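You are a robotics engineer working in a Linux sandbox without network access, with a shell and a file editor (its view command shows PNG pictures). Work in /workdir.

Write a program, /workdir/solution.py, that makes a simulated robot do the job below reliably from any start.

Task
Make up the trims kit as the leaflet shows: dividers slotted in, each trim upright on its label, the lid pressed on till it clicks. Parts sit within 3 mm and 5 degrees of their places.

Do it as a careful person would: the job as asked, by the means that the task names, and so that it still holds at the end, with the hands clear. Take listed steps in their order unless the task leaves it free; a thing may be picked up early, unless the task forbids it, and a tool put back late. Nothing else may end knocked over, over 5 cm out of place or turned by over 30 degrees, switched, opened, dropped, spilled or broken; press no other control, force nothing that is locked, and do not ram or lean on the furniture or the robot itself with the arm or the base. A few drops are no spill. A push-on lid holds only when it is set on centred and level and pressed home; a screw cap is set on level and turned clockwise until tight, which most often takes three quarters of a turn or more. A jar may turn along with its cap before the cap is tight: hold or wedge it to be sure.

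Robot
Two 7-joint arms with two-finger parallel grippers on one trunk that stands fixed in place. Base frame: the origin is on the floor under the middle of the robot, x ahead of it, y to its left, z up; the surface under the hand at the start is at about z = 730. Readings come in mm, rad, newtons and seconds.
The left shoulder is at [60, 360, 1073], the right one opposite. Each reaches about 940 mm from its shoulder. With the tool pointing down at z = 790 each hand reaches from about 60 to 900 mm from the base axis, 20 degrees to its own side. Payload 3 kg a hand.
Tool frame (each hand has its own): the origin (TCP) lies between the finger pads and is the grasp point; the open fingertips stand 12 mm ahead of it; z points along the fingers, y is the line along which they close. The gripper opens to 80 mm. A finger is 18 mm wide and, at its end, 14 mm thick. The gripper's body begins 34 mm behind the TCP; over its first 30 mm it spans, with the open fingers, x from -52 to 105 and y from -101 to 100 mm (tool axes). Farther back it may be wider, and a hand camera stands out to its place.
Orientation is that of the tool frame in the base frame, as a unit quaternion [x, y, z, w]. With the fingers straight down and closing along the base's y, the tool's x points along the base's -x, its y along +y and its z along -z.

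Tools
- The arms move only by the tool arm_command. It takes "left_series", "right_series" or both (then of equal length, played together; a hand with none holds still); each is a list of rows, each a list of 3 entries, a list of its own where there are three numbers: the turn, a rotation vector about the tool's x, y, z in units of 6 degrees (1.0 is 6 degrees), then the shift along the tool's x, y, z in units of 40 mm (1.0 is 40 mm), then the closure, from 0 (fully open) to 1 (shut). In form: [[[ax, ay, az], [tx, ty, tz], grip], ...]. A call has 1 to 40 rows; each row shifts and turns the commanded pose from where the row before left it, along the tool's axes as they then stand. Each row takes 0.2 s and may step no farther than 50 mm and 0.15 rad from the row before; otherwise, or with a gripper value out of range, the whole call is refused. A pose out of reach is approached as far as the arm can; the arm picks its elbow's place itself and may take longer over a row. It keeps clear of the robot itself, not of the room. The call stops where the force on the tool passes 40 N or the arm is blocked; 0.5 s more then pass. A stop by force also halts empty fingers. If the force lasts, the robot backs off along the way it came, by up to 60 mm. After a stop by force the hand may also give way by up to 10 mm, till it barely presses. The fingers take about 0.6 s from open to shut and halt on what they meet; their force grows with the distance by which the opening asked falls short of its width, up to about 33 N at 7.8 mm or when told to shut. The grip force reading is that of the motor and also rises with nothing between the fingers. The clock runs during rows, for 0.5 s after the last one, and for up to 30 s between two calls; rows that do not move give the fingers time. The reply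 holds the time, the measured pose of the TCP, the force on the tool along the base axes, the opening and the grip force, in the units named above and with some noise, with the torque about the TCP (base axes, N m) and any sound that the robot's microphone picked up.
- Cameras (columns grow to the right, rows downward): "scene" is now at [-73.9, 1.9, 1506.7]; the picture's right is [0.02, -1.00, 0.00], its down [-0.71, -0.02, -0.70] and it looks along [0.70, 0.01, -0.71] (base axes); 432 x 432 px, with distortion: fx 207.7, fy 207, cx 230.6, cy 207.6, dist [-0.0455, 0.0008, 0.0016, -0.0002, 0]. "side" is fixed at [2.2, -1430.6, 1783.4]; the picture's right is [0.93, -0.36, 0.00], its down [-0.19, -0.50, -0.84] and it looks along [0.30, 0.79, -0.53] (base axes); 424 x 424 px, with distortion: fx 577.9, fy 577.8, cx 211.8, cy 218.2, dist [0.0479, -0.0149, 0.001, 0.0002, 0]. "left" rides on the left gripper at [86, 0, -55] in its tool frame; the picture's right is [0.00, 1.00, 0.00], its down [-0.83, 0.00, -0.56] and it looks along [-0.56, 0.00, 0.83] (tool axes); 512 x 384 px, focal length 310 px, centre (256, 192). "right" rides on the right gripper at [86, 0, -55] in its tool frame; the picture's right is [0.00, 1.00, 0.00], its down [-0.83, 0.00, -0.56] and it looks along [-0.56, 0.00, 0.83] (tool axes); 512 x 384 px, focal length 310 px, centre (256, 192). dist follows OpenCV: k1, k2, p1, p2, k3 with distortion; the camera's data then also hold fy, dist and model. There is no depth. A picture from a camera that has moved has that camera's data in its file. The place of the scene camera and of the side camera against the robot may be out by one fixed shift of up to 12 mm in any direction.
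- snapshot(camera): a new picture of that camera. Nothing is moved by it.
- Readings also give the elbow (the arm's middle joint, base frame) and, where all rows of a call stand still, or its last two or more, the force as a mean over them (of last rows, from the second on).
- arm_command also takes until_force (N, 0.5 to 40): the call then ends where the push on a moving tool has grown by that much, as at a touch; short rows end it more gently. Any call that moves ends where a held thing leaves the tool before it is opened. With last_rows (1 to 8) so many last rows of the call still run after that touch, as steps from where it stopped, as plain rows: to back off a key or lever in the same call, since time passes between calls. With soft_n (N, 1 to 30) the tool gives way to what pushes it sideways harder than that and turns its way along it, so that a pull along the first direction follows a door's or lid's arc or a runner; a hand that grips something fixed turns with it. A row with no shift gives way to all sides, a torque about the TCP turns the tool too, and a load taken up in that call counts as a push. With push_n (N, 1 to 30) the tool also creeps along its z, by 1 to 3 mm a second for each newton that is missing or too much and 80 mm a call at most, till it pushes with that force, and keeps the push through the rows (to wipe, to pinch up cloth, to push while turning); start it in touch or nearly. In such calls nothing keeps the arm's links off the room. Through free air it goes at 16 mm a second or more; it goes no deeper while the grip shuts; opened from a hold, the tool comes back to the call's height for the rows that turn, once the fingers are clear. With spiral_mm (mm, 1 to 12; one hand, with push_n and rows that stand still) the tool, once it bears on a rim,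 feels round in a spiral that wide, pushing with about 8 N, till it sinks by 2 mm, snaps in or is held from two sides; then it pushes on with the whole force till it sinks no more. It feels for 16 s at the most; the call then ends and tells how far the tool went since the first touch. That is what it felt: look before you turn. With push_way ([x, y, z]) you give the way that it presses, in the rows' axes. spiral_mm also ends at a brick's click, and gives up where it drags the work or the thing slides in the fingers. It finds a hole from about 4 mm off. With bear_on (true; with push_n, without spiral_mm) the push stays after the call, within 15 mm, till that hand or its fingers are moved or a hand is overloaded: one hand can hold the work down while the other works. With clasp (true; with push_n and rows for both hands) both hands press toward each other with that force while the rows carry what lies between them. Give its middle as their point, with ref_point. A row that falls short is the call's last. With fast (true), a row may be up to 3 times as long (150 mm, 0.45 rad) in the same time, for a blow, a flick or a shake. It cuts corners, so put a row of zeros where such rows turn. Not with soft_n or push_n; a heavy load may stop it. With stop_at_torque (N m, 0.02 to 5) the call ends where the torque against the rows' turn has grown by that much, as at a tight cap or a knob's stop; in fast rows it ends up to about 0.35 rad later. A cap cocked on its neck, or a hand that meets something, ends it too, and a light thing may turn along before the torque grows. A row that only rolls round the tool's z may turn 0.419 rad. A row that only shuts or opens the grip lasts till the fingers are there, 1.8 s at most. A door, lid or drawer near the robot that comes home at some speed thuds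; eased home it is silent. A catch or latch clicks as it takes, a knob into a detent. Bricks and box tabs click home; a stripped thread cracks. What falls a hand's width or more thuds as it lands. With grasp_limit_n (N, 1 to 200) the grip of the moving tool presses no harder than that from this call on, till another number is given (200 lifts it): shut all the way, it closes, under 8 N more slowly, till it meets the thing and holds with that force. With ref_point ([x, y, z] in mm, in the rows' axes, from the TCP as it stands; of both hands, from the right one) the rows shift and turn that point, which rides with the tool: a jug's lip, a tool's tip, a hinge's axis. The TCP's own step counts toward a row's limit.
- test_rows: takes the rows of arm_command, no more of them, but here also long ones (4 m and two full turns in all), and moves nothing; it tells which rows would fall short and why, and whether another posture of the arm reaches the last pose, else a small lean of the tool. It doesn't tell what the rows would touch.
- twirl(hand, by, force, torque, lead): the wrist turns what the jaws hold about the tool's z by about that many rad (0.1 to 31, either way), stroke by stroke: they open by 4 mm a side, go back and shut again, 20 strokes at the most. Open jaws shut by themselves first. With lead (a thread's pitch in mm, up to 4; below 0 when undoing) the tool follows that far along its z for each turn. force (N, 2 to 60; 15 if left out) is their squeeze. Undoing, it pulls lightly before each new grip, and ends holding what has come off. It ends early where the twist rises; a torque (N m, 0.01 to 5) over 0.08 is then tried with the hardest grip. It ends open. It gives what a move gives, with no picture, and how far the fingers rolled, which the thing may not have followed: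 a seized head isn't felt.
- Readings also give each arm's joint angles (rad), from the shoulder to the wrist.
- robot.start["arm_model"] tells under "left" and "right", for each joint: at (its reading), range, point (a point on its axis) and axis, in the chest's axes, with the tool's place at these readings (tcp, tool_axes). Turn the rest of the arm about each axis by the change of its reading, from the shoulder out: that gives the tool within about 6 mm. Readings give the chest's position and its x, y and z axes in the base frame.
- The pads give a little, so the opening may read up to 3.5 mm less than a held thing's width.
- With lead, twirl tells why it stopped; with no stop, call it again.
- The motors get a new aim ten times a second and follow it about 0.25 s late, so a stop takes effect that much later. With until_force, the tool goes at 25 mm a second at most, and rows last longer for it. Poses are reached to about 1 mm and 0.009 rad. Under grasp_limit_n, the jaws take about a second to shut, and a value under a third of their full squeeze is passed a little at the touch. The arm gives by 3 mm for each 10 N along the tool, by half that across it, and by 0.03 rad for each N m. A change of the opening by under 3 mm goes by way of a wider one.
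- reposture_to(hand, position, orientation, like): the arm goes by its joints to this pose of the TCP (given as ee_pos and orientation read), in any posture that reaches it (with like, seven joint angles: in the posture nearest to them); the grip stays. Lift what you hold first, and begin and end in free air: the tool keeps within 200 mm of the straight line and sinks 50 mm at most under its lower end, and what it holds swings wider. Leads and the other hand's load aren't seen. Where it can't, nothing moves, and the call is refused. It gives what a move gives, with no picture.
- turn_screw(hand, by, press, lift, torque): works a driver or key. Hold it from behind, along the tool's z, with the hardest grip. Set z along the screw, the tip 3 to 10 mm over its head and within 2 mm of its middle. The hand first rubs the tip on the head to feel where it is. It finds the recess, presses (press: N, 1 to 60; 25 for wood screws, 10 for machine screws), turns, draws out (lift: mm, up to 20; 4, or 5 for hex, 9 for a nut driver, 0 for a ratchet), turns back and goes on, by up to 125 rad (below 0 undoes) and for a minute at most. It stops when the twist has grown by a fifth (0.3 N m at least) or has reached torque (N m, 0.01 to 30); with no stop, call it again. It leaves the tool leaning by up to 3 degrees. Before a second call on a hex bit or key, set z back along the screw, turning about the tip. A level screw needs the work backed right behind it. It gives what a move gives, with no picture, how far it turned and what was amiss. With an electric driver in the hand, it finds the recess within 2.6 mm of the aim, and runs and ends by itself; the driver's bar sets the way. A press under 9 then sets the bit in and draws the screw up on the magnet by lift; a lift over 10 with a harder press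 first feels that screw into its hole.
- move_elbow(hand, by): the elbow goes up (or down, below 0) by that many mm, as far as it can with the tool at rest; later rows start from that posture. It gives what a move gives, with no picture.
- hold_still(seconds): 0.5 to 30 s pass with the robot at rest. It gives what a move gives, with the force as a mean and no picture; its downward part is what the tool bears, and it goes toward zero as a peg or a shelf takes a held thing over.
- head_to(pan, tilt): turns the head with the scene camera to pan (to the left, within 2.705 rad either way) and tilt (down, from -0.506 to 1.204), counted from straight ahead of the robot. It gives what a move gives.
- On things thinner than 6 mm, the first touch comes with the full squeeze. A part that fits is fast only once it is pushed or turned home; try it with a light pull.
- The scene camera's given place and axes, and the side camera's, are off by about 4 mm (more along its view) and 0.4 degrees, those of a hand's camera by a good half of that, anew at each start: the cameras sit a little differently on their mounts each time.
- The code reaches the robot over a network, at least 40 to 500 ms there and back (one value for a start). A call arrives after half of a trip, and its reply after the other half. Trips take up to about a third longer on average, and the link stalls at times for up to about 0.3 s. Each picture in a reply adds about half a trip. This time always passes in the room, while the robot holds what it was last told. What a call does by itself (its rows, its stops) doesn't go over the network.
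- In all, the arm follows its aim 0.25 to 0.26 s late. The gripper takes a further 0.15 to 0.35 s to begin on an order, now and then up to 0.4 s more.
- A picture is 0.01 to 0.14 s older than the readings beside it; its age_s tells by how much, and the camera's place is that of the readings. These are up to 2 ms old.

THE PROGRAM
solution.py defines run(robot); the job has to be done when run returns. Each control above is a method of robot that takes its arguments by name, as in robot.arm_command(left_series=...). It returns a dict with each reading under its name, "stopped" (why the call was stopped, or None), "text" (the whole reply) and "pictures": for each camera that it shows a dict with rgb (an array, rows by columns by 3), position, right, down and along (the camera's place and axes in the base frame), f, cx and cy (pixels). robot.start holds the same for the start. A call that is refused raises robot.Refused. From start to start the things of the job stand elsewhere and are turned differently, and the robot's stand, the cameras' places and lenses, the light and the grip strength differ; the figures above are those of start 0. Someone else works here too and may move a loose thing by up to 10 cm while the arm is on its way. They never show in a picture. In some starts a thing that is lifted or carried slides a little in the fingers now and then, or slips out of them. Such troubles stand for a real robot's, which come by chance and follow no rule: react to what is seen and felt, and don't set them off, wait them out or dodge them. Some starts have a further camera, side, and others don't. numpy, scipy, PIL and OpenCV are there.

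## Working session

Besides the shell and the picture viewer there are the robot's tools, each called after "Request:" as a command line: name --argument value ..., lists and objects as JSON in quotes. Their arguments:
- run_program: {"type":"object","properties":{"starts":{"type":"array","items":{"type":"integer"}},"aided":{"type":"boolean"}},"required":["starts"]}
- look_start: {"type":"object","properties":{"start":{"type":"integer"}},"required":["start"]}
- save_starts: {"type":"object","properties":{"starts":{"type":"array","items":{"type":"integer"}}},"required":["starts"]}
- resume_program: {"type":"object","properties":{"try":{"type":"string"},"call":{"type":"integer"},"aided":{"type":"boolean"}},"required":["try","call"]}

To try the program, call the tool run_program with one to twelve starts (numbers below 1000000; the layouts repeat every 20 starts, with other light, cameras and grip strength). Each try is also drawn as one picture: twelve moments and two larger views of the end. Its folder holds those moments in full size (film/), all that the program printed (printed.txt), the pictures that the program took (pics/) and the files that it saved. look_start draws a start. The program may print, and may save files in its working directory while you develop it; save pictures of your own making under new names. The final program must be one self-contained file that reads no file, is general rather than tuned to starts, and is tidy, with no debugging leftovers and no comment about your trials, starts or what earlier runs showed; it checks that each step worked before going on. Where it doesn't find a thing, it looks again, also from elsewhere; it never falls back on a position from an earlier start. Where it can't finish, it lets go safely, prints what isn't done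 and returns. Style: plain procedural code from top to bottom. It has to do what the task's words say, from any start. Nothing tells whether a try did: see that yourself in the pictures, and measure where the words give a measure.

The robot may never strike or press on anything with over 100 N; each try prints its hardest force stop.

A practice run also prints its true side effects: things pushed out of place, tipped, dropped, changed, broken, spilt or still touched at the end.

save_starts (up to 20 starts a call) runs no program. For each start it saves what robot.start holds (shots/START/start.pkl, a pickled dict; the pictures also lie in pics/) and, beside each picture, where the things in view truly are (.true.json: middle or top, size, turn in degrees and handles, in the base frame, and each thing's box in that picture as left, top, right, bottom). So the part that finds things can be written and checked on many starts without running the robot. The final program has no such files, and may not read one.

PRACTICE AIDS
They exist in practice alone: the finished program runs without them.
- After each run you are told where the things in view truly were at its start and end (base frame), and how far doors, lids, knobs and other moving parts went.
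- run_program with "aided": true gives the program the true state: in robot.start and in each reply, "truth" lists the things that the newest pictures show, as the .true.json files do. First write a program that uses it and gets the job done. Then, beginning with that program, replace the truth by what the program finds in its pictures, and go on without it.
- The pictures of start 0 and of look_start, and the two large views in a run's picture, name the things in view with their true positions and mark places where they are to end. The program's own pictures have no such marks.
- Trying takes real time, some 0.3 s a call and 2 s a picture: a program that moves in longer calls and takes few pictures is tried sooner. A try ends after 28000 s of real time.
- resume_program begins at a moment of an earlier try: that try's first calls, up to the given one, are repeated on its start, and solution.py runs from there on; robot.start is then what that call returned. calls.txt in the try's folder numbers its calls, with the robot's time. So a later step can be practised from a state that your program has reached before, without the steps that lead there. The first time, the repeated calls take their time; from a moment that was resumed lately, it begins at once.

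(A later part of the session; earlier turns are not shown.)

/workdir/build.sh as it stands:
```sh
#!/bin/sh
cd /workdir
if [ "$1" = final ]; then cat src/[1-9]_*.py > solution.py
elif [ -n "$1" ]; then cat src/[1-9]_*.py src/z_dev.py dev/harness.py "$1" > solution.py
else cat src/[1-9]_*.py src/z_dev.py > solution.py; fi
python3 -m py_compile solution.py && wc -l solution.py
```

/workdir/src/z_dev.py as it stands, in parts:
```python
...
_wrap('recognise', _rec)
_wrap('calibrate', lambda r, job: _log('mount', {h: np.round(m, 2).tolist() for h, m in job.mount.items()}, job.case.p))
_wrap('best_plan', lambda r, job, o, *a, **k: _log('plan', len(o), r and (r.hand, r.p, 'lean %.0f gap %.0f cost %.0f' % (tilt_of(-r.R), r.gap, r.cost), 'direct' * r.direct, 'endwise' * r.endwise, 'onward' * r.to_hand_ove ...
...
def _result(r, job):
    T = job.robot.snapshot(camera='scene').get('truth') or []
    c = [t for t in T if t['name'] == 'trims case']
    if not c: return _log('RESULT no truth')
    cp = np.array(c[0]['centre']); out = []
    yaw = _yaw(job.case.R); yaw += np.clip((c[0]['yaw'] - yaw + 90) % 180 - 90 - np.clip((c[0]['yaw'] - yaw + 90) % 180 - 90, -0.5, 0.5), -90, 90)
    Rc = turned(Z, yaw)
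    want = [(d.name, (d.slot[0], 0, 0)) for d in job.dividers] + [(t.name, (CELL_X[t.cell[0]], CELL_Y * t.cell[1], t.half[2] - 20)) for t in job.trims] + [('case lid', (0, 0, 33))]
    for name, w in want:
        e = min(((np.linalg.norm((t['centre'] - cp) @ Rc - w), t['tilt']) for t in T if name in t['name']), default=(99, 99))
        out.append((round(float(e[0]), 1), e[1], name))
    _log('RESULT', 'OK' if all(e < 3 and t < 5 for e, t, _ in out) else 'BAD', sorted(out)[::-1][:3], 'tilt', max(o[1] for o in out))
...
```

```bash
cd /workdir && sed -i "s/_wrap('calibrate', lambda r, job: _log('mount',/_wrap('calibrate', lambda r, job, *a: _log('mount', r,/" src/z_dev.py && sed -i "s/    if not c: return _log('RESULT no truth')/    if not c or job.case.R is None: return _log('RESULT no truth')/" src/z_dev.py && grep -n "calibrate\|no truth" src/z_dev.py && cat src/5_handling.py
```

```text
59:_wrap('calibrate', lambda r, job, *a: _log('mount', r, {h: np.round(m, 2).tolist() for h, m in job.mount.items()}, job.case.p))
87:    if not c or job.case.R is None: return _log('RESULT no truth')


# ---------------------------------------------------------------- picking up and putting down

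HOVER = 55.0
# A grasp may span a thing's height, feel on for what it lies on, and lead straight to the case or to the other hand.
USUAL = dict(endwise=False, sink=0.0, direct=False, to_hand_over=False)


def nearest_hand(thing):
    return "left" if thing.p is not None and thing.p[1] > 0 else "right"


def best_plan(job, options, hands, obstacles):
    """The cheapest option that a hand can reach, from a hover behind it, without touching anything; a place that has failed costs more."""
    if not options:
        return None
    places, turns, gaps, sinks, cost = (np.array([getattr(option, key) for option in options]) for key in ("p", "R", "gap", "sink", "cost"))
    sunk = places + sinks[:, None] / 2 * turns[..., 2]
    cost = cost + sum(120 * (np.linalg.norm((places - miss)[:, :2], axis=1) < 11) for miss in job.misses)
    reach = np.array([[hand in option.hands for option in options] & within_reach(hand, places, turns)
                      & within_reach(hand, places - HOVER * turns[..., 2], turns) for hand in hands])
    room = np.zeros(len(options))
    for gap in np.unique(gaps):
        some = np.flatnonzero((gaps == gap) & reach.any(axis=0))
        room[some] = np.minimum(clearance(obstacles, np.concatenate(finger_blocks(gap, pitch=8.0)), places[some], turns[some]),
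                                clearance(obstacles, BODY, sunk[some], turns[some]))
    cost = np.array([cost - 2 * room.clip(0, 14) + 0.06 * degrees_between(turns, tool(job, hand)[1]) + 12 * (hand != job.busy)
                     + 4 * np.abs(twist(hand, places, turns)) + 15 * ~within_reach(hand, places, turns, 20) for hand in hands])
    cost[~(reach & (room > 2))] = np.inf
    for _ in range(12):
        h, i = np.unravel_index(cost.argmin(), cost.shape)
        if np.isinf(cost[h, i]):
            break
        if arm_can(job, hands[h], [(places[i] - HOVER * turns[i][:, 2], turns[i]), (places[i], turns[i])]):
            options[i].hand = hands[h]
            return options[i]
        cost[h, (degrees_between(turns, turns[i]) < 12) & (np.linalg.norm(places - places[i], axis=1) < 70)] = np.inf
    return None


def option(p, R, gap, cost=0.0, hands=HANDS, **more):
    return SimpleNamespace(p=p, R=R, gap=gap, cost=cost, hands=hands, **{**USUAL, **more})


def hover_over(job, thing, grasps):
    """Choose a grasp and hover behind it until a fresh look finds the thing where that grasp expects it; None if there is no grasp."""
    last = None
    for _ in range(7):
        if thing.lost or thing.p is None:
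            find_again(job, nearest_hand(thing), thing)
            last = None
        plan = best_plan(job, grasps(job, thing), HANDS, standing_about(job, thing))
        if not plan:
            return None
        if last and last.hand == plan.hand and np.linalg.norm(plan.p - last.p) < 14 and degrees_between(plan.R, last.R) < 20:
            return plan
        travel(job, plan.hand, plan.p - HOVER * plan.R[:, 2], plan.R)
        set_gap(job, plan.hand, plan.gap)
        thing.lost = not recognise(job, thing, [look(job, plan.hand, thing)])
        last = plan
    raise Mishap(f"the {thing.name} could not be pinned down")


def close_on(job, thing, plan):
    """From the hover, close the fingers on the thing; the result tells how it sits in the hand."""
    hand, back = plan.hand, -HOVER * plan.R[:, 2]
    width = 2 * thing.half[2] if plan.endwise else thing.width
    set_gap(job, hand, plan.gap)
    glide(job, hand, plan.p + 0.65 * back, plan.R)
    if not steer(job, hand, plan.p, plan.R, until_force=4) and np.linalg.norm(tool(job, hand)[0] - plan.p) > 2.5:
        job.misses.append(plan.p)
        shift(job, hand, back)
        raise Mishap(f"the fingers met something on the way to the {thing.name}")
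    if plan.sink:
        shift(job, hand, plan.sink * plan.R[:, 2], 1.5, until_force=3)
    set_gap(job, hand, 0)
    if not max(0.5 * width, width - 4.5) < gap_of(job, hand) < width + 2:
        job.misses.append(plan.p)
        set_gap(job, hand, plan.gap)
        shift(job, hand, back)
        raise Mishap(f"the fingers did not close on the {thing.name}")
    p, R = tool(job, hand)
    held = R.T @ thing.R
    if not plan.endwise:
        held = turned(Y, np.degrees(np.arctan2(-held[0, 2], -held[2, 2]))) @ DOWN @ turned(Z, 180 * (held[1, 1] < 0))
    return SimpleNamespace(hand=hand, thing=thing, p=R.T @ (thing.p - p) * (1, 0, 1), R=held, width=width, plan=plan)


def grasp(job, thing, plan):
    job.load = close_on(job, thing, plan)
    shift(job, plan.hand, 12 * Z, 4.0)


def feel_load(job, view):
    """Measure from the picture how a trim really sits between the fingers."""
    load = job.load
    if not load.thing.shape.turned:
        return
    p, R = view.tool
    views = [prepare(job, view, load.thing)]
    fits = [polish(views, load.thing.shape, (p + R @ load.p, R @ load.R), (1.5 * loose, 0.3, 1.5 * loose, 0, 2.5 * loose, 0), R,
                   (3, 3, 2, 2, 2, 2) + (1,) * 7) for loose in (0.4, 1.5, 3.5)]
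    fit = max(fits, key=lambda one: one.merit + 0.08 * (one is fits[0]))
    seen_p, seen_R = R.T @ (fit.p - p), R.T @ fit.R
    if fit.edges > 0.3 and (np.linalg.norm(seen_p - load.p) > 2.5 or degrees_between(seen_R, load.R) > 3):
        load.p, load.R = seen_p, seen_R
    if load.thing.groove and load.plan.direct and groove_at_top(views, load.thing, fit.p, fit.R) < -0.15:
        load.R = load.R @ turned(X, 180)


def let_go(job, gap):
    """Ease off any push, open the fingers, note where the thing is left and draw back along the tool."""
    load, job.load = job.load, None
    p, R = tool(job, load.hand)
    load.thing.p, load.thing.R = p + R @ load.p, R @ load.R
    push = job.reply[load.hand + "_force"][2]
    if push > 8:
        shift(job, load.hand, 0.25 * push * Z, 3.0, until_force=40)
    set_gap(job, load.hand, gap)
    start = tool(job, load.hand)
    clear, hover = ((start[0] - far * R[:, 2], R) for far in (21, HOVER))
    play(job, {load.hand: line(load.hand, start, clear, 6.0) + line(load.hand, clear, hover, 20.0)})


def put_back(job):
    """Set the load down where it was taken from."""
    plan = job.load.plan
    travel(job, plan.hand, plan.p + 45 * Z, plan.R)
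    glide(job, plan.hand, plan.p - 3 * Z, plan.R, 5.0, until_force=6)
    let_go(job, plan.gap)


def free_spots(job, hands):
    """Bare places on the table within easy reach of one of these hands, each with what speaks against it."""
    spots = np.array([(x, y, TABLE + 10) for x in range(370, 700, 30) for y in range(-390, 421, 30)])
    room = np.min([distance_to(other, spots) for other in standing_about(job)], axis=0)
    easy = np.any([np.linalg.norm((spots - shoulder(hand))[:, :2], axis=1) < 680 for hand in hands], axis=0)
    cost = 0.1 * np.linalg.norm(spots - job.case.p, axis=1) + 0.03 * np.linalg.norm(spots - tool(job, job.load.hand)[0], axis=1) - room.clip(0, 90)
    cost += sum(40 * (np.linalg.norm(spots - stop, axis=1) < 50) for stop in job.load.thing.stops)
    ranked = [(spots[i], cost[i]) for i in np.argsort(cost) if easy[i] and room[i] > 35]
    return [(spot, cost) for spot, cost in ranked[:70] if min(wood_share(job.survey, spot, radius) for radius in (15, 45)) > 0.75]


def set_down(job, ways, takers):
    """Put the load on a free spot in one of those ways, so that one of the takers can take it up afresh."""
    hand, thing = job.load.hand, job.load.thing
    shift(job, hand, 40 * Z)
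    feel_load(job, photograph(job, hand))
    spots = [one for one in free_spots(job, takers) if within_reach(hand, one[0], attitude(easy_yaw(hand, one[0])), 30)]
    for _ in range(4):
        plan = best_plan(job, ways(job, thing, spots[:12]), [hand], standing_about(job))
        if not plan:
            break
        travel(job, hand, plan.p + 25 * Z - 45 * plan.R[:, 2], plan.R)
        view = photograph(job, hand)
        feel_load(job, view)
        if wood_share([prepare(job, view)], plan.spot, 28 if thing.shape.turned else 65) > 0.7:
            glide(job, hand, plan.p + 12 * Z, plan.R)
            glide(job, hand, plan.p - 5 * Z, plan.R, 2.5, until_force=2.5)
            thing.stops.append(plan.spot)
            return let_go(job, plan.gap)
        spots = [one for one in spots if np.linalg.norm(one[0] - plan.spot) > 70]
    put_back(job)
    raise Mishap(f"there is no room to set the {thing.name} down")


def hover_over_case(job, tool_poses):
    """Carry the load over the case until a fresh look finds the case unmoved; then the tool pose to aim for."""
    load = job.load
    for _ in range(5):
        poses = [pose for pose in tool_poses() if within_reach(load.hand, *pose)]
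        if not poses:
            put_back(job)
            raise Mishap("the case has got out of reach")
        p, R = min(poses, key=lambda pose: abs(twist(load.hand, *pose) - 0.5 * twist(load.hand, *tool(job, load.hand))))
        lowest = (hand_points(gap_of(job, load.hand), load) @ R[2]).min()
        travel(job, load.hand, np.r_[p[:2], RIM + 12 - lowest], R)
        view = photograph(job, load.hand)
        feel_load(job, view)
        if not recognise(job, job.case, [prepare(job, view)]):
            find_again(job, load.hand, job.case)
            continue
        aim = min(tool_poses(), key=lambda pose: degrees_between(pose[1], R))
        if np.linalg.norm((aim[0] - p)[:2]) < 10 and degrees_between(aim[1], R) < 5:
            return aim
    raise Mishap("the case could not be pinned down")


def poses_to_set(job, x, y, z, yaw):
    """The two tool poses that put the load level at that place of the case, either way round."""
    turns = [job.case.R @ turned(Z, yaw + half_turn) @ job.load.R.T for half_turn in (0, 180)]
    return [(in_case(job, x, y, z) - R @ job.load.p, R) for R in turns]


def feel_for_seat(job):
    """Bear down lightly with the load and circle until it drops in."""
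    hand = job.load.hand
    p, R = tool(job, hand)
    play(job, {hand: [(p, R)] * 2}, push_n=9, spiral_mm=8, push_way=(R.T @ -Z).tolist())


def fingertips_onto(job, hand, top, force, yaws=(0, 90, 180, 270)):
    """Bring the shut fingers straight down on a point until they push with that force; the height where they stop."""
    turns = [job.case.R @ turned(Z, yaw) @ DOWN for yaw in yaws]
    R = min(turns, key=lambda R: degrees_between(R, tool(job, hand)[1]) + 360 * ~within_reach(hand, top + TIP * Z, R))
    travel(job, hand, np.r_[top[:2], RIM + HOVER], R)
    set_gap(job, hand, 0)
    steer(job, hand, np.r_[top[:2], max(top[2], DIVIDER_TOP) + TIP + 9], R, until_force=5)
    glide(job, hand, top + (TIP - 8) * Z, R, 3.0, until_force=force)
    return tool(job, hand)[0][2] - TIP
```

```bash
cd /workdir && cat src/6_job.py | head -290
```

```text
# ---------------------------------------------------------------- the case

def case_in_reach(job, offset, spare):
    """Whether, with the case shifted so, some hand reaches every cell, and the hand by the rack every slot."""
    def reaches(hand, x, y, spare):
        p = in_case(job, x, y, DIVIDER_TOP) + offset
        return within_reach(hand, p, attitude(easy_yaw(hand, p)), spare)

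    return (all(reaches(nearest_hand(job.lid), x, y, spare) for x in SLOTS for y in (-15, 15))
            and all(any(reaches(hand, x, y, spare) for hand in HANDS) for x in CELL_X for y in (-CELL_Y, CELL_Y)))


def rim_grasps(job, case):
    places = [(x, y, 0) for x in (-91, -30, 30, 91) for y in (-67.5, 67.5)] + [(x, y, 90) for x in (-123.5, 123.5) for y in (-33, 33)]
    return [option(in_case(job, x, y, RIM + TIP - 5.5), case.R @ turned(Z, yaw + half_turn) @ DOWN, 18.0, np.hypot(x, y) / 8)
            for x, y, yaw in places for half_turn in (0, 180)]


def slide_case(job, clear_of=None):
    """Slide the case by its rim, the shortest free way, to where all of it is in reach and it is well clear of that thing."""
    case = job.case
    plan = hover_over(job, case, rim_grasps)

    def far_enough(offset):
        return (case_in_reach(job, offset, 18) and within_reach(plan.hand, plan.p + offset, plan.R)
                and (not clear_of or distance_to(case, clear_of.p - offset) > distance_to(case, clear_of.p) + 35))

    offset = plan and free_shift(case.p + block(-125, 125, -69, 69, -22, -10, 10) @ case.R.T, standing_about(job, case), 8, far_enough)
    if offset is None:
        raise Mishap("there is no free way to slide the case")
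    if glide(job, plan.hand, plan.p, plan.R, 5.0, until_force=4):
        set_gap(job, plan.hand, 0)
        if gap_of(job, plan.hand) > 1.5:
            shift(job, plan.hand, offset, 5.0, until_force=9)
            case.p = case.p + (tool(job, plan.hand)[0] - plan.p) * (1, 1, 0)
    set_gap(job, plan.hand, plan.gap)
    shift(job, plan.hand, HOVER * Z)
    if not recognise(job, case, [look(job, plan.hand)]):
        find_again(job, plan.hand, case)
    if not case_in_reach(job, np.zeros(3), 4):
        raise Mishap("the case did not come along")


def pick_up(job, thing, grasps):
    """Take the thing, having first slid the case if that is partly out of reach or stands in the hand's way."""
    if job.busy and elbow_swing(job, job.busy) > 1.4:
        park(job, job.busy)
    if not case_in_reach(job, np.zeros(3), 4):
        slide_case(job)
    for second_look in (False, True):
        plan = hover_over(job, thing, grasps)
        if plan:
            return grasp(job, thing, plan)
        if second_look and distance_to(job.case, thing.p) < 130:
            slide_case(job, thing)
        thing.lost = True
    raise Mishap(f"no hand can get at the {thing.name}")


# ---------------------------------------------------------------- the dividers

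MEETING = np.array([540.0, 0.0, 900.0])


def hands_for_slots(job):
    return [hand for hand in HANDS if within_reach(hand, job.case.p, attitude(easy_yaw(hand, job.case.p)))]


def divider_grasps(job, divider):
    """From above; a short one a little off its middle, so that the fingers miss the long one that it crosses."""
    turns = [divider.R @ turned(Z, half_turn) @ DOWN for half_turn in (0, 180)]
    along = 13.5 if divider.slot[1] else 0
    return [option(divider.p + 15 * Z + along * R[:, 0], R, gap, 18 - gap, hands_for_slots(job)) for R in turns for gap in (17.0, 11.0)]


def other_hand(hand):
    return HANDS[1 - HANDS.index(hand)]


def spans_across(divider, middle, R, roll, cost, givers):
    """Grasps of a dropped divider by its two long edges; one near an end leaves room for the other hand to take it."""
    p = middle - (TIP + 3.5 - 20 * abs(np.sin(roll))) * R[:, 2]
    along, options = np.linalg.norm(middle - divider.p), []
    for gap in 40 * np.cos(roll) + np.array([14, 8]):
        options.append(option(p, R, gap, cost + 200 + 0.3 * along - gap, endwise=True, sink=9.0))
        if 50 < along < 75 and abs(roll) < 0.2:
            options.append(option(p, R, gap, cost + 120 - gap, givers, endwise=True, sink=9.0, to_hand_over=True))
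    return options


def pinches_on(divider, middle, R, roll, cost, takers):
    """Grasps of a dropped divider by a long edge; one on the top edge, not too near an end, leads straight to the slot."""
    along, side, options = np.linalg.norm(middle - divider.p), -np.sign(R[:, 2] @ divider.R[:, 2]), []
    for out, gap in product((15, 22), (17.0, 11.0)):
        p = middle + side * 15 * divider.R[:, 2] - (out - 15) * R[:, 2]
        gap += (32.5 - out) * np.tan(abs(roll)) // 2 * 2
        options.append(option(p, R, gap, cost + 200 + 0.3 * along + 2 * out - gap))
        if side > 0 and along < 0.62 * divider.half[0]:
            options.append(option(p, R, gap, cost + 0.5 * along + 2 * out - gap, takers, direct=True))
    return options


def dropped_grasps(job, divider):
    """Grasps from all sides of a divider that lies anyhow."""
    takers, options = hands_for_slots(job), []
    places = np.r_[13.5, 26, np.arange(divider.half[0] - 13, 35, -13)]
    for quarter, half_turn, roll in product(range(4), (0, 180), range(-30, 31, 10)):
        R = divider.R @ turned(X, 90 * quarter) @ turned(Z, half_turn) @ DOWN @ turned(X, roll)
        grasps, hands = (spans_across, [other_hand(hand) for hand in takers]) if quarter % 2 else (pinches_on, takers)
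        for x in np.r_[places, -places] if R[2, 2] < -0.6 else ():
            options += grasps(divider, divider.p + x * divider.R[:, 0], R, np.radians(roll), abs(roll) + 0.3 * tilt_of(-R), hands)
    return options


def ways_to_lay_flat(job, divider, spots):
    """Tool poses that lay the held divider on a spot, or stand it there so aslant that it falls flat."""
    load = job.load
    points, options = hand_points(gap_of(job, load.hand), load), []
    for yaw in range(0, 360, 30):
        R = turned(Z, yaw) @ DOWN @ turned(X, 0 if load.plan.endwise else 26)
        span = np.outer(np.linspace(-1, 1, 9), R @ load.R[:, 0] * divider.half[0])
        for spot, cost in spots:
            room = min(distance_to(other, spot + span).min() for other in standing_about(job))
            if room > 40 and (spot + span)[:, 0].min() > 335:
                p = np.r_[(spot - R @ load.p)[:2], TABLE + 3 - (points @ R[2]).min()]
                options.append(option(p, R, load.width + 20, cost - min(room, 80), spot=spot))
    return options


def hand_over(job, divider):
    """Hold the spanned divider aslant in front of the robot, for the other hand to take it by its top edge."""
    giver, taker = job.load.hand, other_hand(job.load.hand)
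    turns = [turned(X, -45 * SIDE[taker]) @ turned(Z, half_turn) @ job.load.R.T for half_turn in (0, 180)]
    R = min(turns, key=lambda R: R[2, 2])
    travel(job, giver, MEETING - R @ job.load.p, R)
    p, R = tool(job, giver)
    divider.p, divider.R = p + R @ job.load.p, R @ job.load.R
    beyond = (divider.p - p) @ divider.R[:, 0]
    plan = option(divider.p + divider.R @ (np.sign(beyond) * max(80 - abs(beyond), 14), 0, 15), divider.R @ DOWN, 20.0, hand=taker)
    if abs(twist(taker, plan.p, plan.R)) > np.pi / 2:
        plan.R = plan.R @ turned(Z, 180)
    try:
        glide(job, taker, plan.p - 2 * HOVER * plan.R[:, 2], plan.R, 40.0)
        taken = close_on(job, divider, plan)
    except Mishap:
        glide(job, taker, PARKED[taker], DOWN, 40.0)
        raise
    spot, _ = (free_spots(job, [taker]) or [(job.load.plan.p, 0)])[0]
    taken.plan = option(spot + 25 * Z, attitude(easy_yaw(taker, spot)), plan.gap, hand=taker)
    let_go(job, 60)
    job.load = taken
    park(job, giver)
    job.busy = taker


def drag_clear(job, divider):
    """Drag a divider that lies flat, with the fingertips on its face, to where a hand can span it; False if there is no way."""
    others, (length, thickness, height) = in_parts(job), divider.half
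    level = attitude(np.arctan2(divider.R[1, 0], divider.R[0, 0]))
    spans = [np.r_[(divider.p + x * level[:, 0])[:2], TABLE + TIP] + hand_points(60) @ level.T for x in (-55, 55)]
    presses = [option(divider.p + x * divider.R[:, 0] + (TIP + 8) * Z, turned(Z, yaw) @ level, 0.0, abs(x) / 3, sink=10.0)
               for x in length * np.linspace(-0.7, 0.7, 7) for yaw in range(0, 360, 10)]
    plan = abs(divider.R[2, 1]) > 0.9 and best_plan(job, presses, HANDS, others)
    if not plan:
        return False

    def roomy(offset):
        return (offset.any() and within_reach(plan.hand, plan.p + offset, plan.R) and (divider.p + offset)[0] > 330 + length
                and any(all(distance_to(other, span + offset).min() > 8 for other in others) for span in spans))

    face = divider.p + block(-length, length, 0, 0, -height, height, 10) @ divider.R.T + thickness * Z
    in_the_way = [other for other in others if other.name != "board" or face[:, 2].max() < BOARD]
    offset = free_shift(np.r_[face, plan.p - 6 * Z + BODY @ plan.R.T], in_the_way, 1, roomy)
    if offset is None:
        return False
    travel(job, plan.hand, plan.p + HOVER * Z, plan.R)
    set_gap(job, plan.hand, 0)
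    glide(job, plan.hand, plan.p - 12 * Z, plan.R, 4.0, until_force=3)
    p, R = tool(job, plan.hand)
    play(job, {plan.hand: [(p, R)] * 3 + line(plan.hand, (p, R), (p + offset, R), 7.0)}, push_n=5)
    divider.p = divider.p + tool(job, plan.hand)[0] - p
    shift(job, plan.hand, HOVER * Z)
    return True


def retrieve(job, divider):
    """One move with a dropped divider; True once a hand holds it by its top edge, or it has fallen into its slot."""
    find_dropped(job, divider)
    seat, slot = seat_of(job, divider)
    if np.linalg.norm(divider.p - seat) < 8 and abs(divider.R[:, 1] @ slot[:, 1]) > 0.995 and divider.R[2, 2] > 0:
        return True
    plan = best_plan(job, dropped_grasps(job, divider), HANDS, in_parts(job))
    if not plan:
        from_case = distance_to(job.case, divider.p)
        if from_case > 8 and drag_clear(job, divider):
            return False
        if 8 < from_case < 130:
            slide_case(job, divider)
            return False
        raise Mishap(f"no hand can get at the {divider.name}")
    travel(job, plan.hand, plan.p - HOVER * plan.R[:, 2], plan.R)
    grasp(job, divider, plan)
    if plan.to_hand_over:
        hand_over(job, divider)
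    elif not plan.direct:
        set_down(job, ways_to_lay_flat, [other_hand(hand) for hand in hands_for_slots(job)])
    return bool(job.load)


def enter_case(job, p, R):
    """Dip the divider's nearer end into the case, slide it up to its wall and level it; then both ends are in.

    If it meets something, how far it has pushed the case tells how it sits off in the fingers."""
    load, hand = job.load, job.load.hand
    half_length, slot = load.thing.half[0], (load.thing.slot[0], 0, RIM)
    along = R @ load.R[:, 0]
    along *= np.sign(along @ (shoulder(hand) - p))
    level = p + (RIM - 8 - CASE_FLOOR) * Z
    pivot = np.r_[(level + R @ load.p + half_length * along)[:2], RIM]
    tip = rotation(np.cross(Z, along) * 11 / half_length)
    dipped, push, play_in_slot = pivot + tip @ (level - pivot), 0.4 + half_length / 60, 1.1

    def gets_to(place, turn, force):
        return any(glide(job, hand, place, turn, 3.0, until_force=force) for _ in range(2))

    glide(job, hand, dipped - 5 * along + 20 * Z, tip @ R)
    near_end_in = gets_to(dipped - 5 * along, tip @ R, 3)
    if (near_end_in and gets_to(dipped + (push + play_in_slot) * along, tip @ R, 12)
            and gets_to(level + (push - 0.3) * along, R, 3)):
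        return p + push * along
    shift(job, hand, 30 * Z, 8.0)
    before = in_case(job, *slot)
    recognise(job, job.case, [look(job, hand)])
    pushed = (in_case(job, *slot) - before) @ along
    off = 5 if not near_end_in else min(pushed - push, 8) if pushed > 0.8 else -4
    load.p = load.p + off * along @ R
    raise Mishap(f"the {load.thing.name} caught on the case")


def slot_divider(job, divider):
    """Lower the divider into its slot by feel. One that sticks part way is pressed down, since it would lift the case."""
    x, yaw = divider.slot
    if not job.load and not divider.home:
        if not divider.lost:
            pick_up(job, divider, divider_grasps)
        elif not retrieve(job, divider):
            return False
    seated = False
    if job.load:
        hand = job.load.hand
        p, R = hover_over_case(job, lambda: poses_to_set(job, x, 0, CASE_FLOOR + 20, yaw))
        p = enter_case(job, p, R)
        glide(job, hand, p - 6 * Z, R, 5.0, until_force=9)
        if tool(job, hand)[0][2] > p[2] + 12:
            feel_for_seat(job)
        seated = abs(tool(job, hand)[0][2] - p[2]) < 1.5
    divider.home, divider.lost = True, False
    job.case.shape = case_shape([one.slot for one in job.dividers if one.home])
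    if job.load:
        let_go(job, 12)
    if not seated:
        press_divider(job, divider)
    return True


def press_divider(job, divider):
    """Press a divider down near both ends and feel whether its top is then at the right height."""
    x, yaw = divider.slot
    hand = job.busy if job.busy in hands_for_slots(job) else nearest_hand(job.case)
    for _ in range(3):
        if not recognise(job, job.case, [look(job, hand)]):
            find_again(job, hand, job.case)
        heights = [fingertips_onto(job, hand, in_case(job, x + along * (yaw == 0), along * (yaw != 0), DIVIDER_TOP), 16, (yaw + 90, yaw - 90))
                   for along in (0.65 * divider.half[0], -0.65 * divider.half[0])]
        shift(job, hand, 45 * Z)
        proud = np.abs(np.array(heights) - DIVIDER_TOP).max()
        if proud < 1.5:
            return
    if proud > 3:
        job.faults.append(f"the {divider.name} is not right down in its slot")


# ---------------------------------------------------------------- the trims

# The fingers fit a cell only at this angle to its sides, and only down to this height round the widest trims.
CELL_ANGLE = 39.5
LOWEST_TIP = CASE_FLOOR + 28.5
```

```bash
cd /workdir && cat src/6_job.py | tail -n +291
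```

```text
def cell_of(job, trim, z):
    return in_case(job, CELL_X[trim.cell[0]], CELL_Y * trim.cell[1], z)


def cell_turns(job):
    return [job.case.R @ turned(Z, yaw + half_turn) @ DOWN for yaw in (CELL_ANGLE, -CELL_ANGLE) for half_turn in (0, 180)]


def lowest_tip(trim):
    return LOWEST_TIP - (17 - trim.half[0]) * 0.7


def hands_for_cell(job, trim):
    return [hand for hand in HANDS if any(within_reach(hand, cell_of(job, trim, DIVIDER_TOP), R) for R in cell_turns(job))]


def endwise_grasps(trim):
    """Grasps by the two ends, for a trim that lies alongside something."""
    heading = np.degrees(np.arctan2(trim.R[1, 2], trim.R[0, 2]))
    turns = [turned(Z, heading + quarter) @ DOWN @ turned(Y, slant) for quarter in (90, -90) for slant in range(-45, 46, 15)]
    return [option(trim.p - back * R[:, 2], R, 2 * trim.half[2] + spare, 300 + 0.4 * tilt_of(-R) + back - spare, endwise=True)
            for R in turns for back in (0, 4, 8, 12) for spare in (16, 9)]


def trim_grasps(job, trim):
    """Grasps by the top that can go straight into the cell, and deeper or slanted ones for a stop on the way."""
    radius, _, top = trim.half
    upright = tilt_of(trim.R) < 1
    placers = hands_for_cell(job, trim)
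    lap = max(6.5, CASE_FLOOR + 2 * top - lowest_tip(trim))
    axis = trim.R[:, 2]
    frame = turned(Z, 0 if upright else np.degrees(np.arctan2(axis[1], axis[0]))) @ turned(Y, tilt_of(trim.R))
    options = []
    for spin, size, side in product(turned(Z, np.arange(0, 360, 15.0)), (0, 10, 20, 30, 38, 45, 60, 75, 90, 105, 120, 135), (1, -1)):
        R = frame @ spin @ DOWN @ turned(Y, -side * size)
        if R[2, 2] > -0.6 or abs(R[2, 1]) > (0.4 if tilt_of(trim.R) < 60 else 0.1) or (size, side) == (0, -1):
            continue
        cost = 100 + 100 * (size > 45) + 0.4 * tilt_of(-R) + 0.4 * size + 40 * abs(R[2, 1])
        for gap, cramp in ((2 * radius + 18, 0), (2 * radius + 9, 14)):
            options += [option(trim.p + (top - 11) * (size <= 90) * axis - back * R[:, 2], R, gap, cost + cramp + back ** 2 / 5)
                        for back in range(8 * (size > 90), 17 if upright and size < 40 else 9, 4)]
            if upright and size == 0:
                options.append(option(trim.p + (top - lap + TIP) * Z, R, gap, cramp, placers, direct=True))
    return options + (endwise_grasps(trim) if abs(tilt_of(trim.R) - 90) < 15 else [])


def room_to_raise(job, places, axis):
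    """For each place, whether a hand can lean in from the top end of a trim that lies there along that axis."""
    R = attitude(np.arctan2(axis[1], axis[0])) @ turned(Y, 45)
    places = places - 16 * R[:, 2]
    return (np.any([within_reach(hand, places, R, 10) for hand in HANDS], axis=0)
            & (clearance(standing_about(job), BODY, places, np.tile(R, (len(places), 1, 1))) > 10))


def ways_to_set_down(job, trim, spots):
    """Tool poses that stand the held trim on a spot, or else lay it so that the next grasp can."""
    load = job.load
    slant = 90 if load.plan.endwise else np.degrees(np.arctan2(-load.R[0, 2], -load.R[2, 2]))
    places, options = np.reshape([spot for spot, _ in spots], (-1, 3)), []
    for tilt, extra in ((0, 0), (4, 8), (8, 16), (12, 28), (16, 45), (90, 150), (100, 170), (110, 200), (180, 400)):
        pitch = slant - np.sign(slant) * tilt
        for yaw in range(0, 360, 30) if abs(pitch) < 52 and (tilt <= abs(slant) or tilt % 90 == 0) else ():
            R = turned(Z, yaw) @ DOWN @ turned(Y, -pitch)
            axis = R @ load.R[:, 2]
            height = TABLE + abs(axis[2]) * trim.half[2] + np.hypot(*axis[:2]) * trim.half[0]
            awkward = 40 * axis[0] + 120 * ~room_to_raise(job, places, axis) if tilt >= 90 else [25 * -R[0, 2]] * len(spots)
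            options += [option(np.r_[spot[:2], height] - R @ load.p, R, load.width + 20, cost + extra + more, spot=spot)
                        for (spot, cost), more in zip(spots, awkward)]
    return options


def lower_into_cell(job, trim):
    """Stand the held trim on its label; False, with the trim still held, if it sits too badly in the fingers."""
    load, hand = job.load, job.load.hand
    p, R = hover_over_case(job, lambda: [(cell_of(job, trim, DIVIDER_TOP), R) for R in cell_turns(job)])
    foot = R @ (load.p - trim.half[2] * load.R[:, 2])
    height = max(CASE_FLOOR + 0.7 - foot[2], lowest_tip(trim) + TIP)
    if tilt_of(R @ load.R) > 7 or np.linalg.norm(foot[:2]) > 4 or height + foot[2] > CASE_FLOOR + 11:
        return False
    leeway = 1.0 + 0.7 * (17 - trim.half[0])
    p = np.r_[p[:2] - foot[:2] * min(1.0, leeway / np.linalg.norm(foot[:2])), height]
    steer(job, hand, np.r_[p[:2], max(height, RIM + TIP) + 4], R, until_force=3)
    steer(job, hand, p, R, until_force=3)
    if tool(job, hand)[0][2] + foot[2] > CASE_FLOOR + 12:
        shift(job, hand, 45 * Z, 8.0)
        raise Mishap(f"the {trim.name} met something on the way into its cell")
    trim.home = True
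    let_go(job, max(gap_of(job, hand) + 3.3, 2 * trim.half[0] + 1.2 + leeway))
    return True


def off_label(job, trim, views, clearly=0.4):
    """How far the trim stands from the middle of its label, or None if it isn't seen upright in its cell."""
    middle = cell_of(job, trim, CASE_FLOOR + trim.half[2])
    if match(views, trim.in_cell, middle[None], np.eye(3)[None], 0)[2][0] < 0.3:
        return None
    fit = max((polish(views, trim.in_cell, (middle, np.eye(3)), (loose, loose, 0, 0, 0, 0)) for loose in (1.5, 6, 9)),
              key=lambda one: one.merit)
    return fit.p - middle if fit.edges > clearly and fit.tones > 0.15 else None


def hand_for_cell(job, trim):
    placers = hands_for_cell(job, trim) or [nearest_hand(job.case)]
    return job.busy if job.busy in placers else placers[0]


def look_into_cell(job, trim, wrist=None):
    """Views of the trim's cell: from where the hand is, if it is just above, or with the wrist turned by that much."""
    hand = hand_for_cell(job, trim)
    if wrist is None and np.linalg.norm(tool(job, hand)[0] - cell_of(job, trim, RIM + 45)) < 30:
        views = [look(job, hand)]
    else:
        views = look_at(job, hand, cell_of(job, trim, DIVIDER_TOP), 170, wrist or 0)
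    if recognise(job, job.case, views):
        return views
    find_again(job, hand, job.case)
    return []


def centre_on_label(job, trim):
    """Check the trim from above and, while it is off the middle of its label, slide it with a fingertip."""
    off = np.zeros(3)
    for wrist in (0, 0, 90, -90, 45, -45):
        off = off_label(job, trim, look_into_cell(job, trim, wrist if off is None else None))
        if off is not None and np.linalg.norm(off) < 1.7:
            return True
        if off is not None:
            hand = hand_for_cell(job, trim)
            fingertips_onto(job, hand, cell_of(job, trim, CASE_FLOOR + 2 * trim.half[2]) + off, 2)
            p, R = tool(job, hand)
            play(job, {hand: [(p, R)] * 3 + line(hand, (p, R), (p - off, R), 0.6) + [(p - off, R)] * 2}, push_n=2.5)
            shift(job, hand, (RIM + 45 - p[2]) * Z, 8.0)
    return False


def place_trim(job, trim):
    """One move with the trim: into its cell if it can go straight there, else to a better place."""
    if trim.lost and off_label(job, trim, look_into_cell(job, trim, 0), 0.52) is not None:
        trim.lost, trim.home = False, True
    if not trim.home:
        if not job.load:
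            pick_up(job, trim, trim_grasps)
        if not (job.load.plan.direct and lower_into_cell(job, trim)):
            set_down(job, ways_to_set_down, hands_for_cell(job, trim))
            return False
    centre_on_label(job, trim)
    return True


def check_trims(job, case):
    """Look over the filled case, and closely at any trim that seems to be off its label."""
    hand = nearest_hand(case)
    views = look_at(job, hand, case.p, 230, slant=10)
    if not recognise(job, case, views):
        find_again(job, hand, case)
        return False
    offs = [off_label(job, trim, views) for trim in job.trims]
    for trim, off in zip(job.trims, offs):
        if (off is None or np.linalg.norm(off) > 2) and not centre_on_label(job, trim):
            job.faults.append(f"the {trim.name} does not stand squarely on its label")
    return True


# ---------------------------------------------------------------- the lid

def lid_grasps(job, lid):
    """Across the handle, leaning no more than the reach calls for."""
    options = []
    for half_turn in (0, 180):
        for pitch in range(-28, 29, 4):
            for roll in range(-18, 19, 3):
                R = lid.R @ turned(Z, half_turn) @ DOWN @ turned(Y, pitch) @ turned(X, roll)
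                rise = 11.5 + 9 * abs(np.sin(np.radians(pitch))) + 28 * abs(np.sin(np.radians(roll)))
                options.append(option(lid.p + rise * lid.R[:, 2], R, 32.0, 2 * abs(pitch) + 5 * abs(roll)))
    return options


def press_lid_on(job, lid):
    """Set the lid on the rim and press it till it clicks; while it doesn't, lift it and try a little to one side."""
    if lid.home:
        return True
    if not job.load:
        pick_up(job, lid, lid_grasps)
    hand = job.load.hand
    for x, y in ((0, 0), (4, 0), (-4, 0), (0, 2.5), (0, -2.5), (8, 0), (-8, 0)):
        p, R = hover_over_case(job, lambda: poses_to_set(job, x, y, RIM - 6 + lid.half[2], 0))
        job.clicked = False
        if steer(job, hand, p + 13 * Z, R, until_force=6):
            glide(job, hand, p - 8 * Z, R, 2.0, until_force=6)
        for force in (28, 34):
            if not job.clicked:
                shift(job, hand, -16 * Z, 1.3, until_force=max(1.0, force - job.reply[hand + "_force"][2]))
        if job.clicked:
            lid.home = True
            let_go(job, 40)
            return True
        shift(job, hand, 15 * Z, 4.0)
    put_back(job)
    raise Mishap("the lid does not click on")


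# ---------------------------------------------------------------- the whole job

def new_job(robot):
    job = SimpleNamespace(robot=robot, reply=robot.start, grip=dict.fromkeys(HANDS, 0.0), load=None, busy=None, wood={},
                          mount={}, survey=[], misses=[], faults=[], clicked=False)
    job.case = new_thing("case", (125, 69, 26), case_shape([]), [(0, 26)], supports=(TABLE,), seeds=2000)
    job.leaflet, job.lid = leaflet_thing(), lid_thing()
    job.dividers = [divider_thing("long divider", 121, SLOTS, (0, 0))] + [divider_thing("short divider", 65, (), (x, 90)) for x in SLOTS]
    job.trims = [trim_thing(name, make, colour, (column, row)) for name, make, colour, column, row in KIT]
    small = sorted(job.trims + [trim_thing(*spare, None) for spare in SPARES], key=lambda trim: -np.hypot(*TONES[trim.colour][2:]))
    job.boards = [board_thing(), board_thing()]
    job.things = [job.case, job.leaflet, job.lid, *job.dividers, *job.boards, *small]
    return job


def persist(job, step, thing):
    """Repeat a step until it says that it is done; False after too many mishaps, with the hand empty."""
    mishaps = 0
    for _ in range(16):
        try:
            if step(job, thing):
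                return True
        except (Mishap, job.robot.Refused) as mishap:
            print(f"{mishap}; trying again")
            mishaps += 1
            if mishaps == 6:
                break
    if job.load:
        put_back(job)
    return False


def withdraw(job):
    """Let go of any load and take the hand well clear of the kit."""
    for _ in range(3):
        try:
            if job.load:
                put_back(job)
            if job.busy:
                park(job, job.busy)
        except (Mishap, job.robot.Refused) as mishap:
            print(f"While taking the hand clear: {mishap}")


def run(robot):
    job = new_job(robot)
    try:
        take_stock(job)
        if all(persist(job, slot_divider, divider) and not job.faults for divider in job.dividers):
            left_over = [trim for trim in job.trims if not persist(job, place_trim, trim)]
            if all([persist(job, place_trim, trim) for trim in left_over]):
                persist(job, check_trims, job.case)
                persist(job, press_lid_on, job.lid)
    except (Mishap, robot.Refused) as mishap:
        print(f"Stopping: {mishap}")
    withdraw(job)
    job.faults += [f"the {thing.name} is not in place" for thing in job.dividers + job.trims + [job.lid] if not thing.home]
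    print("Not done: " + "; ".join(job.faults) if job.faults else "The kit is made up and the lid has clicked on.")
```

```bash
cd /workdir && ./build.sh && cp -r src backup/src_042
```

```text
1939 solution.py
```

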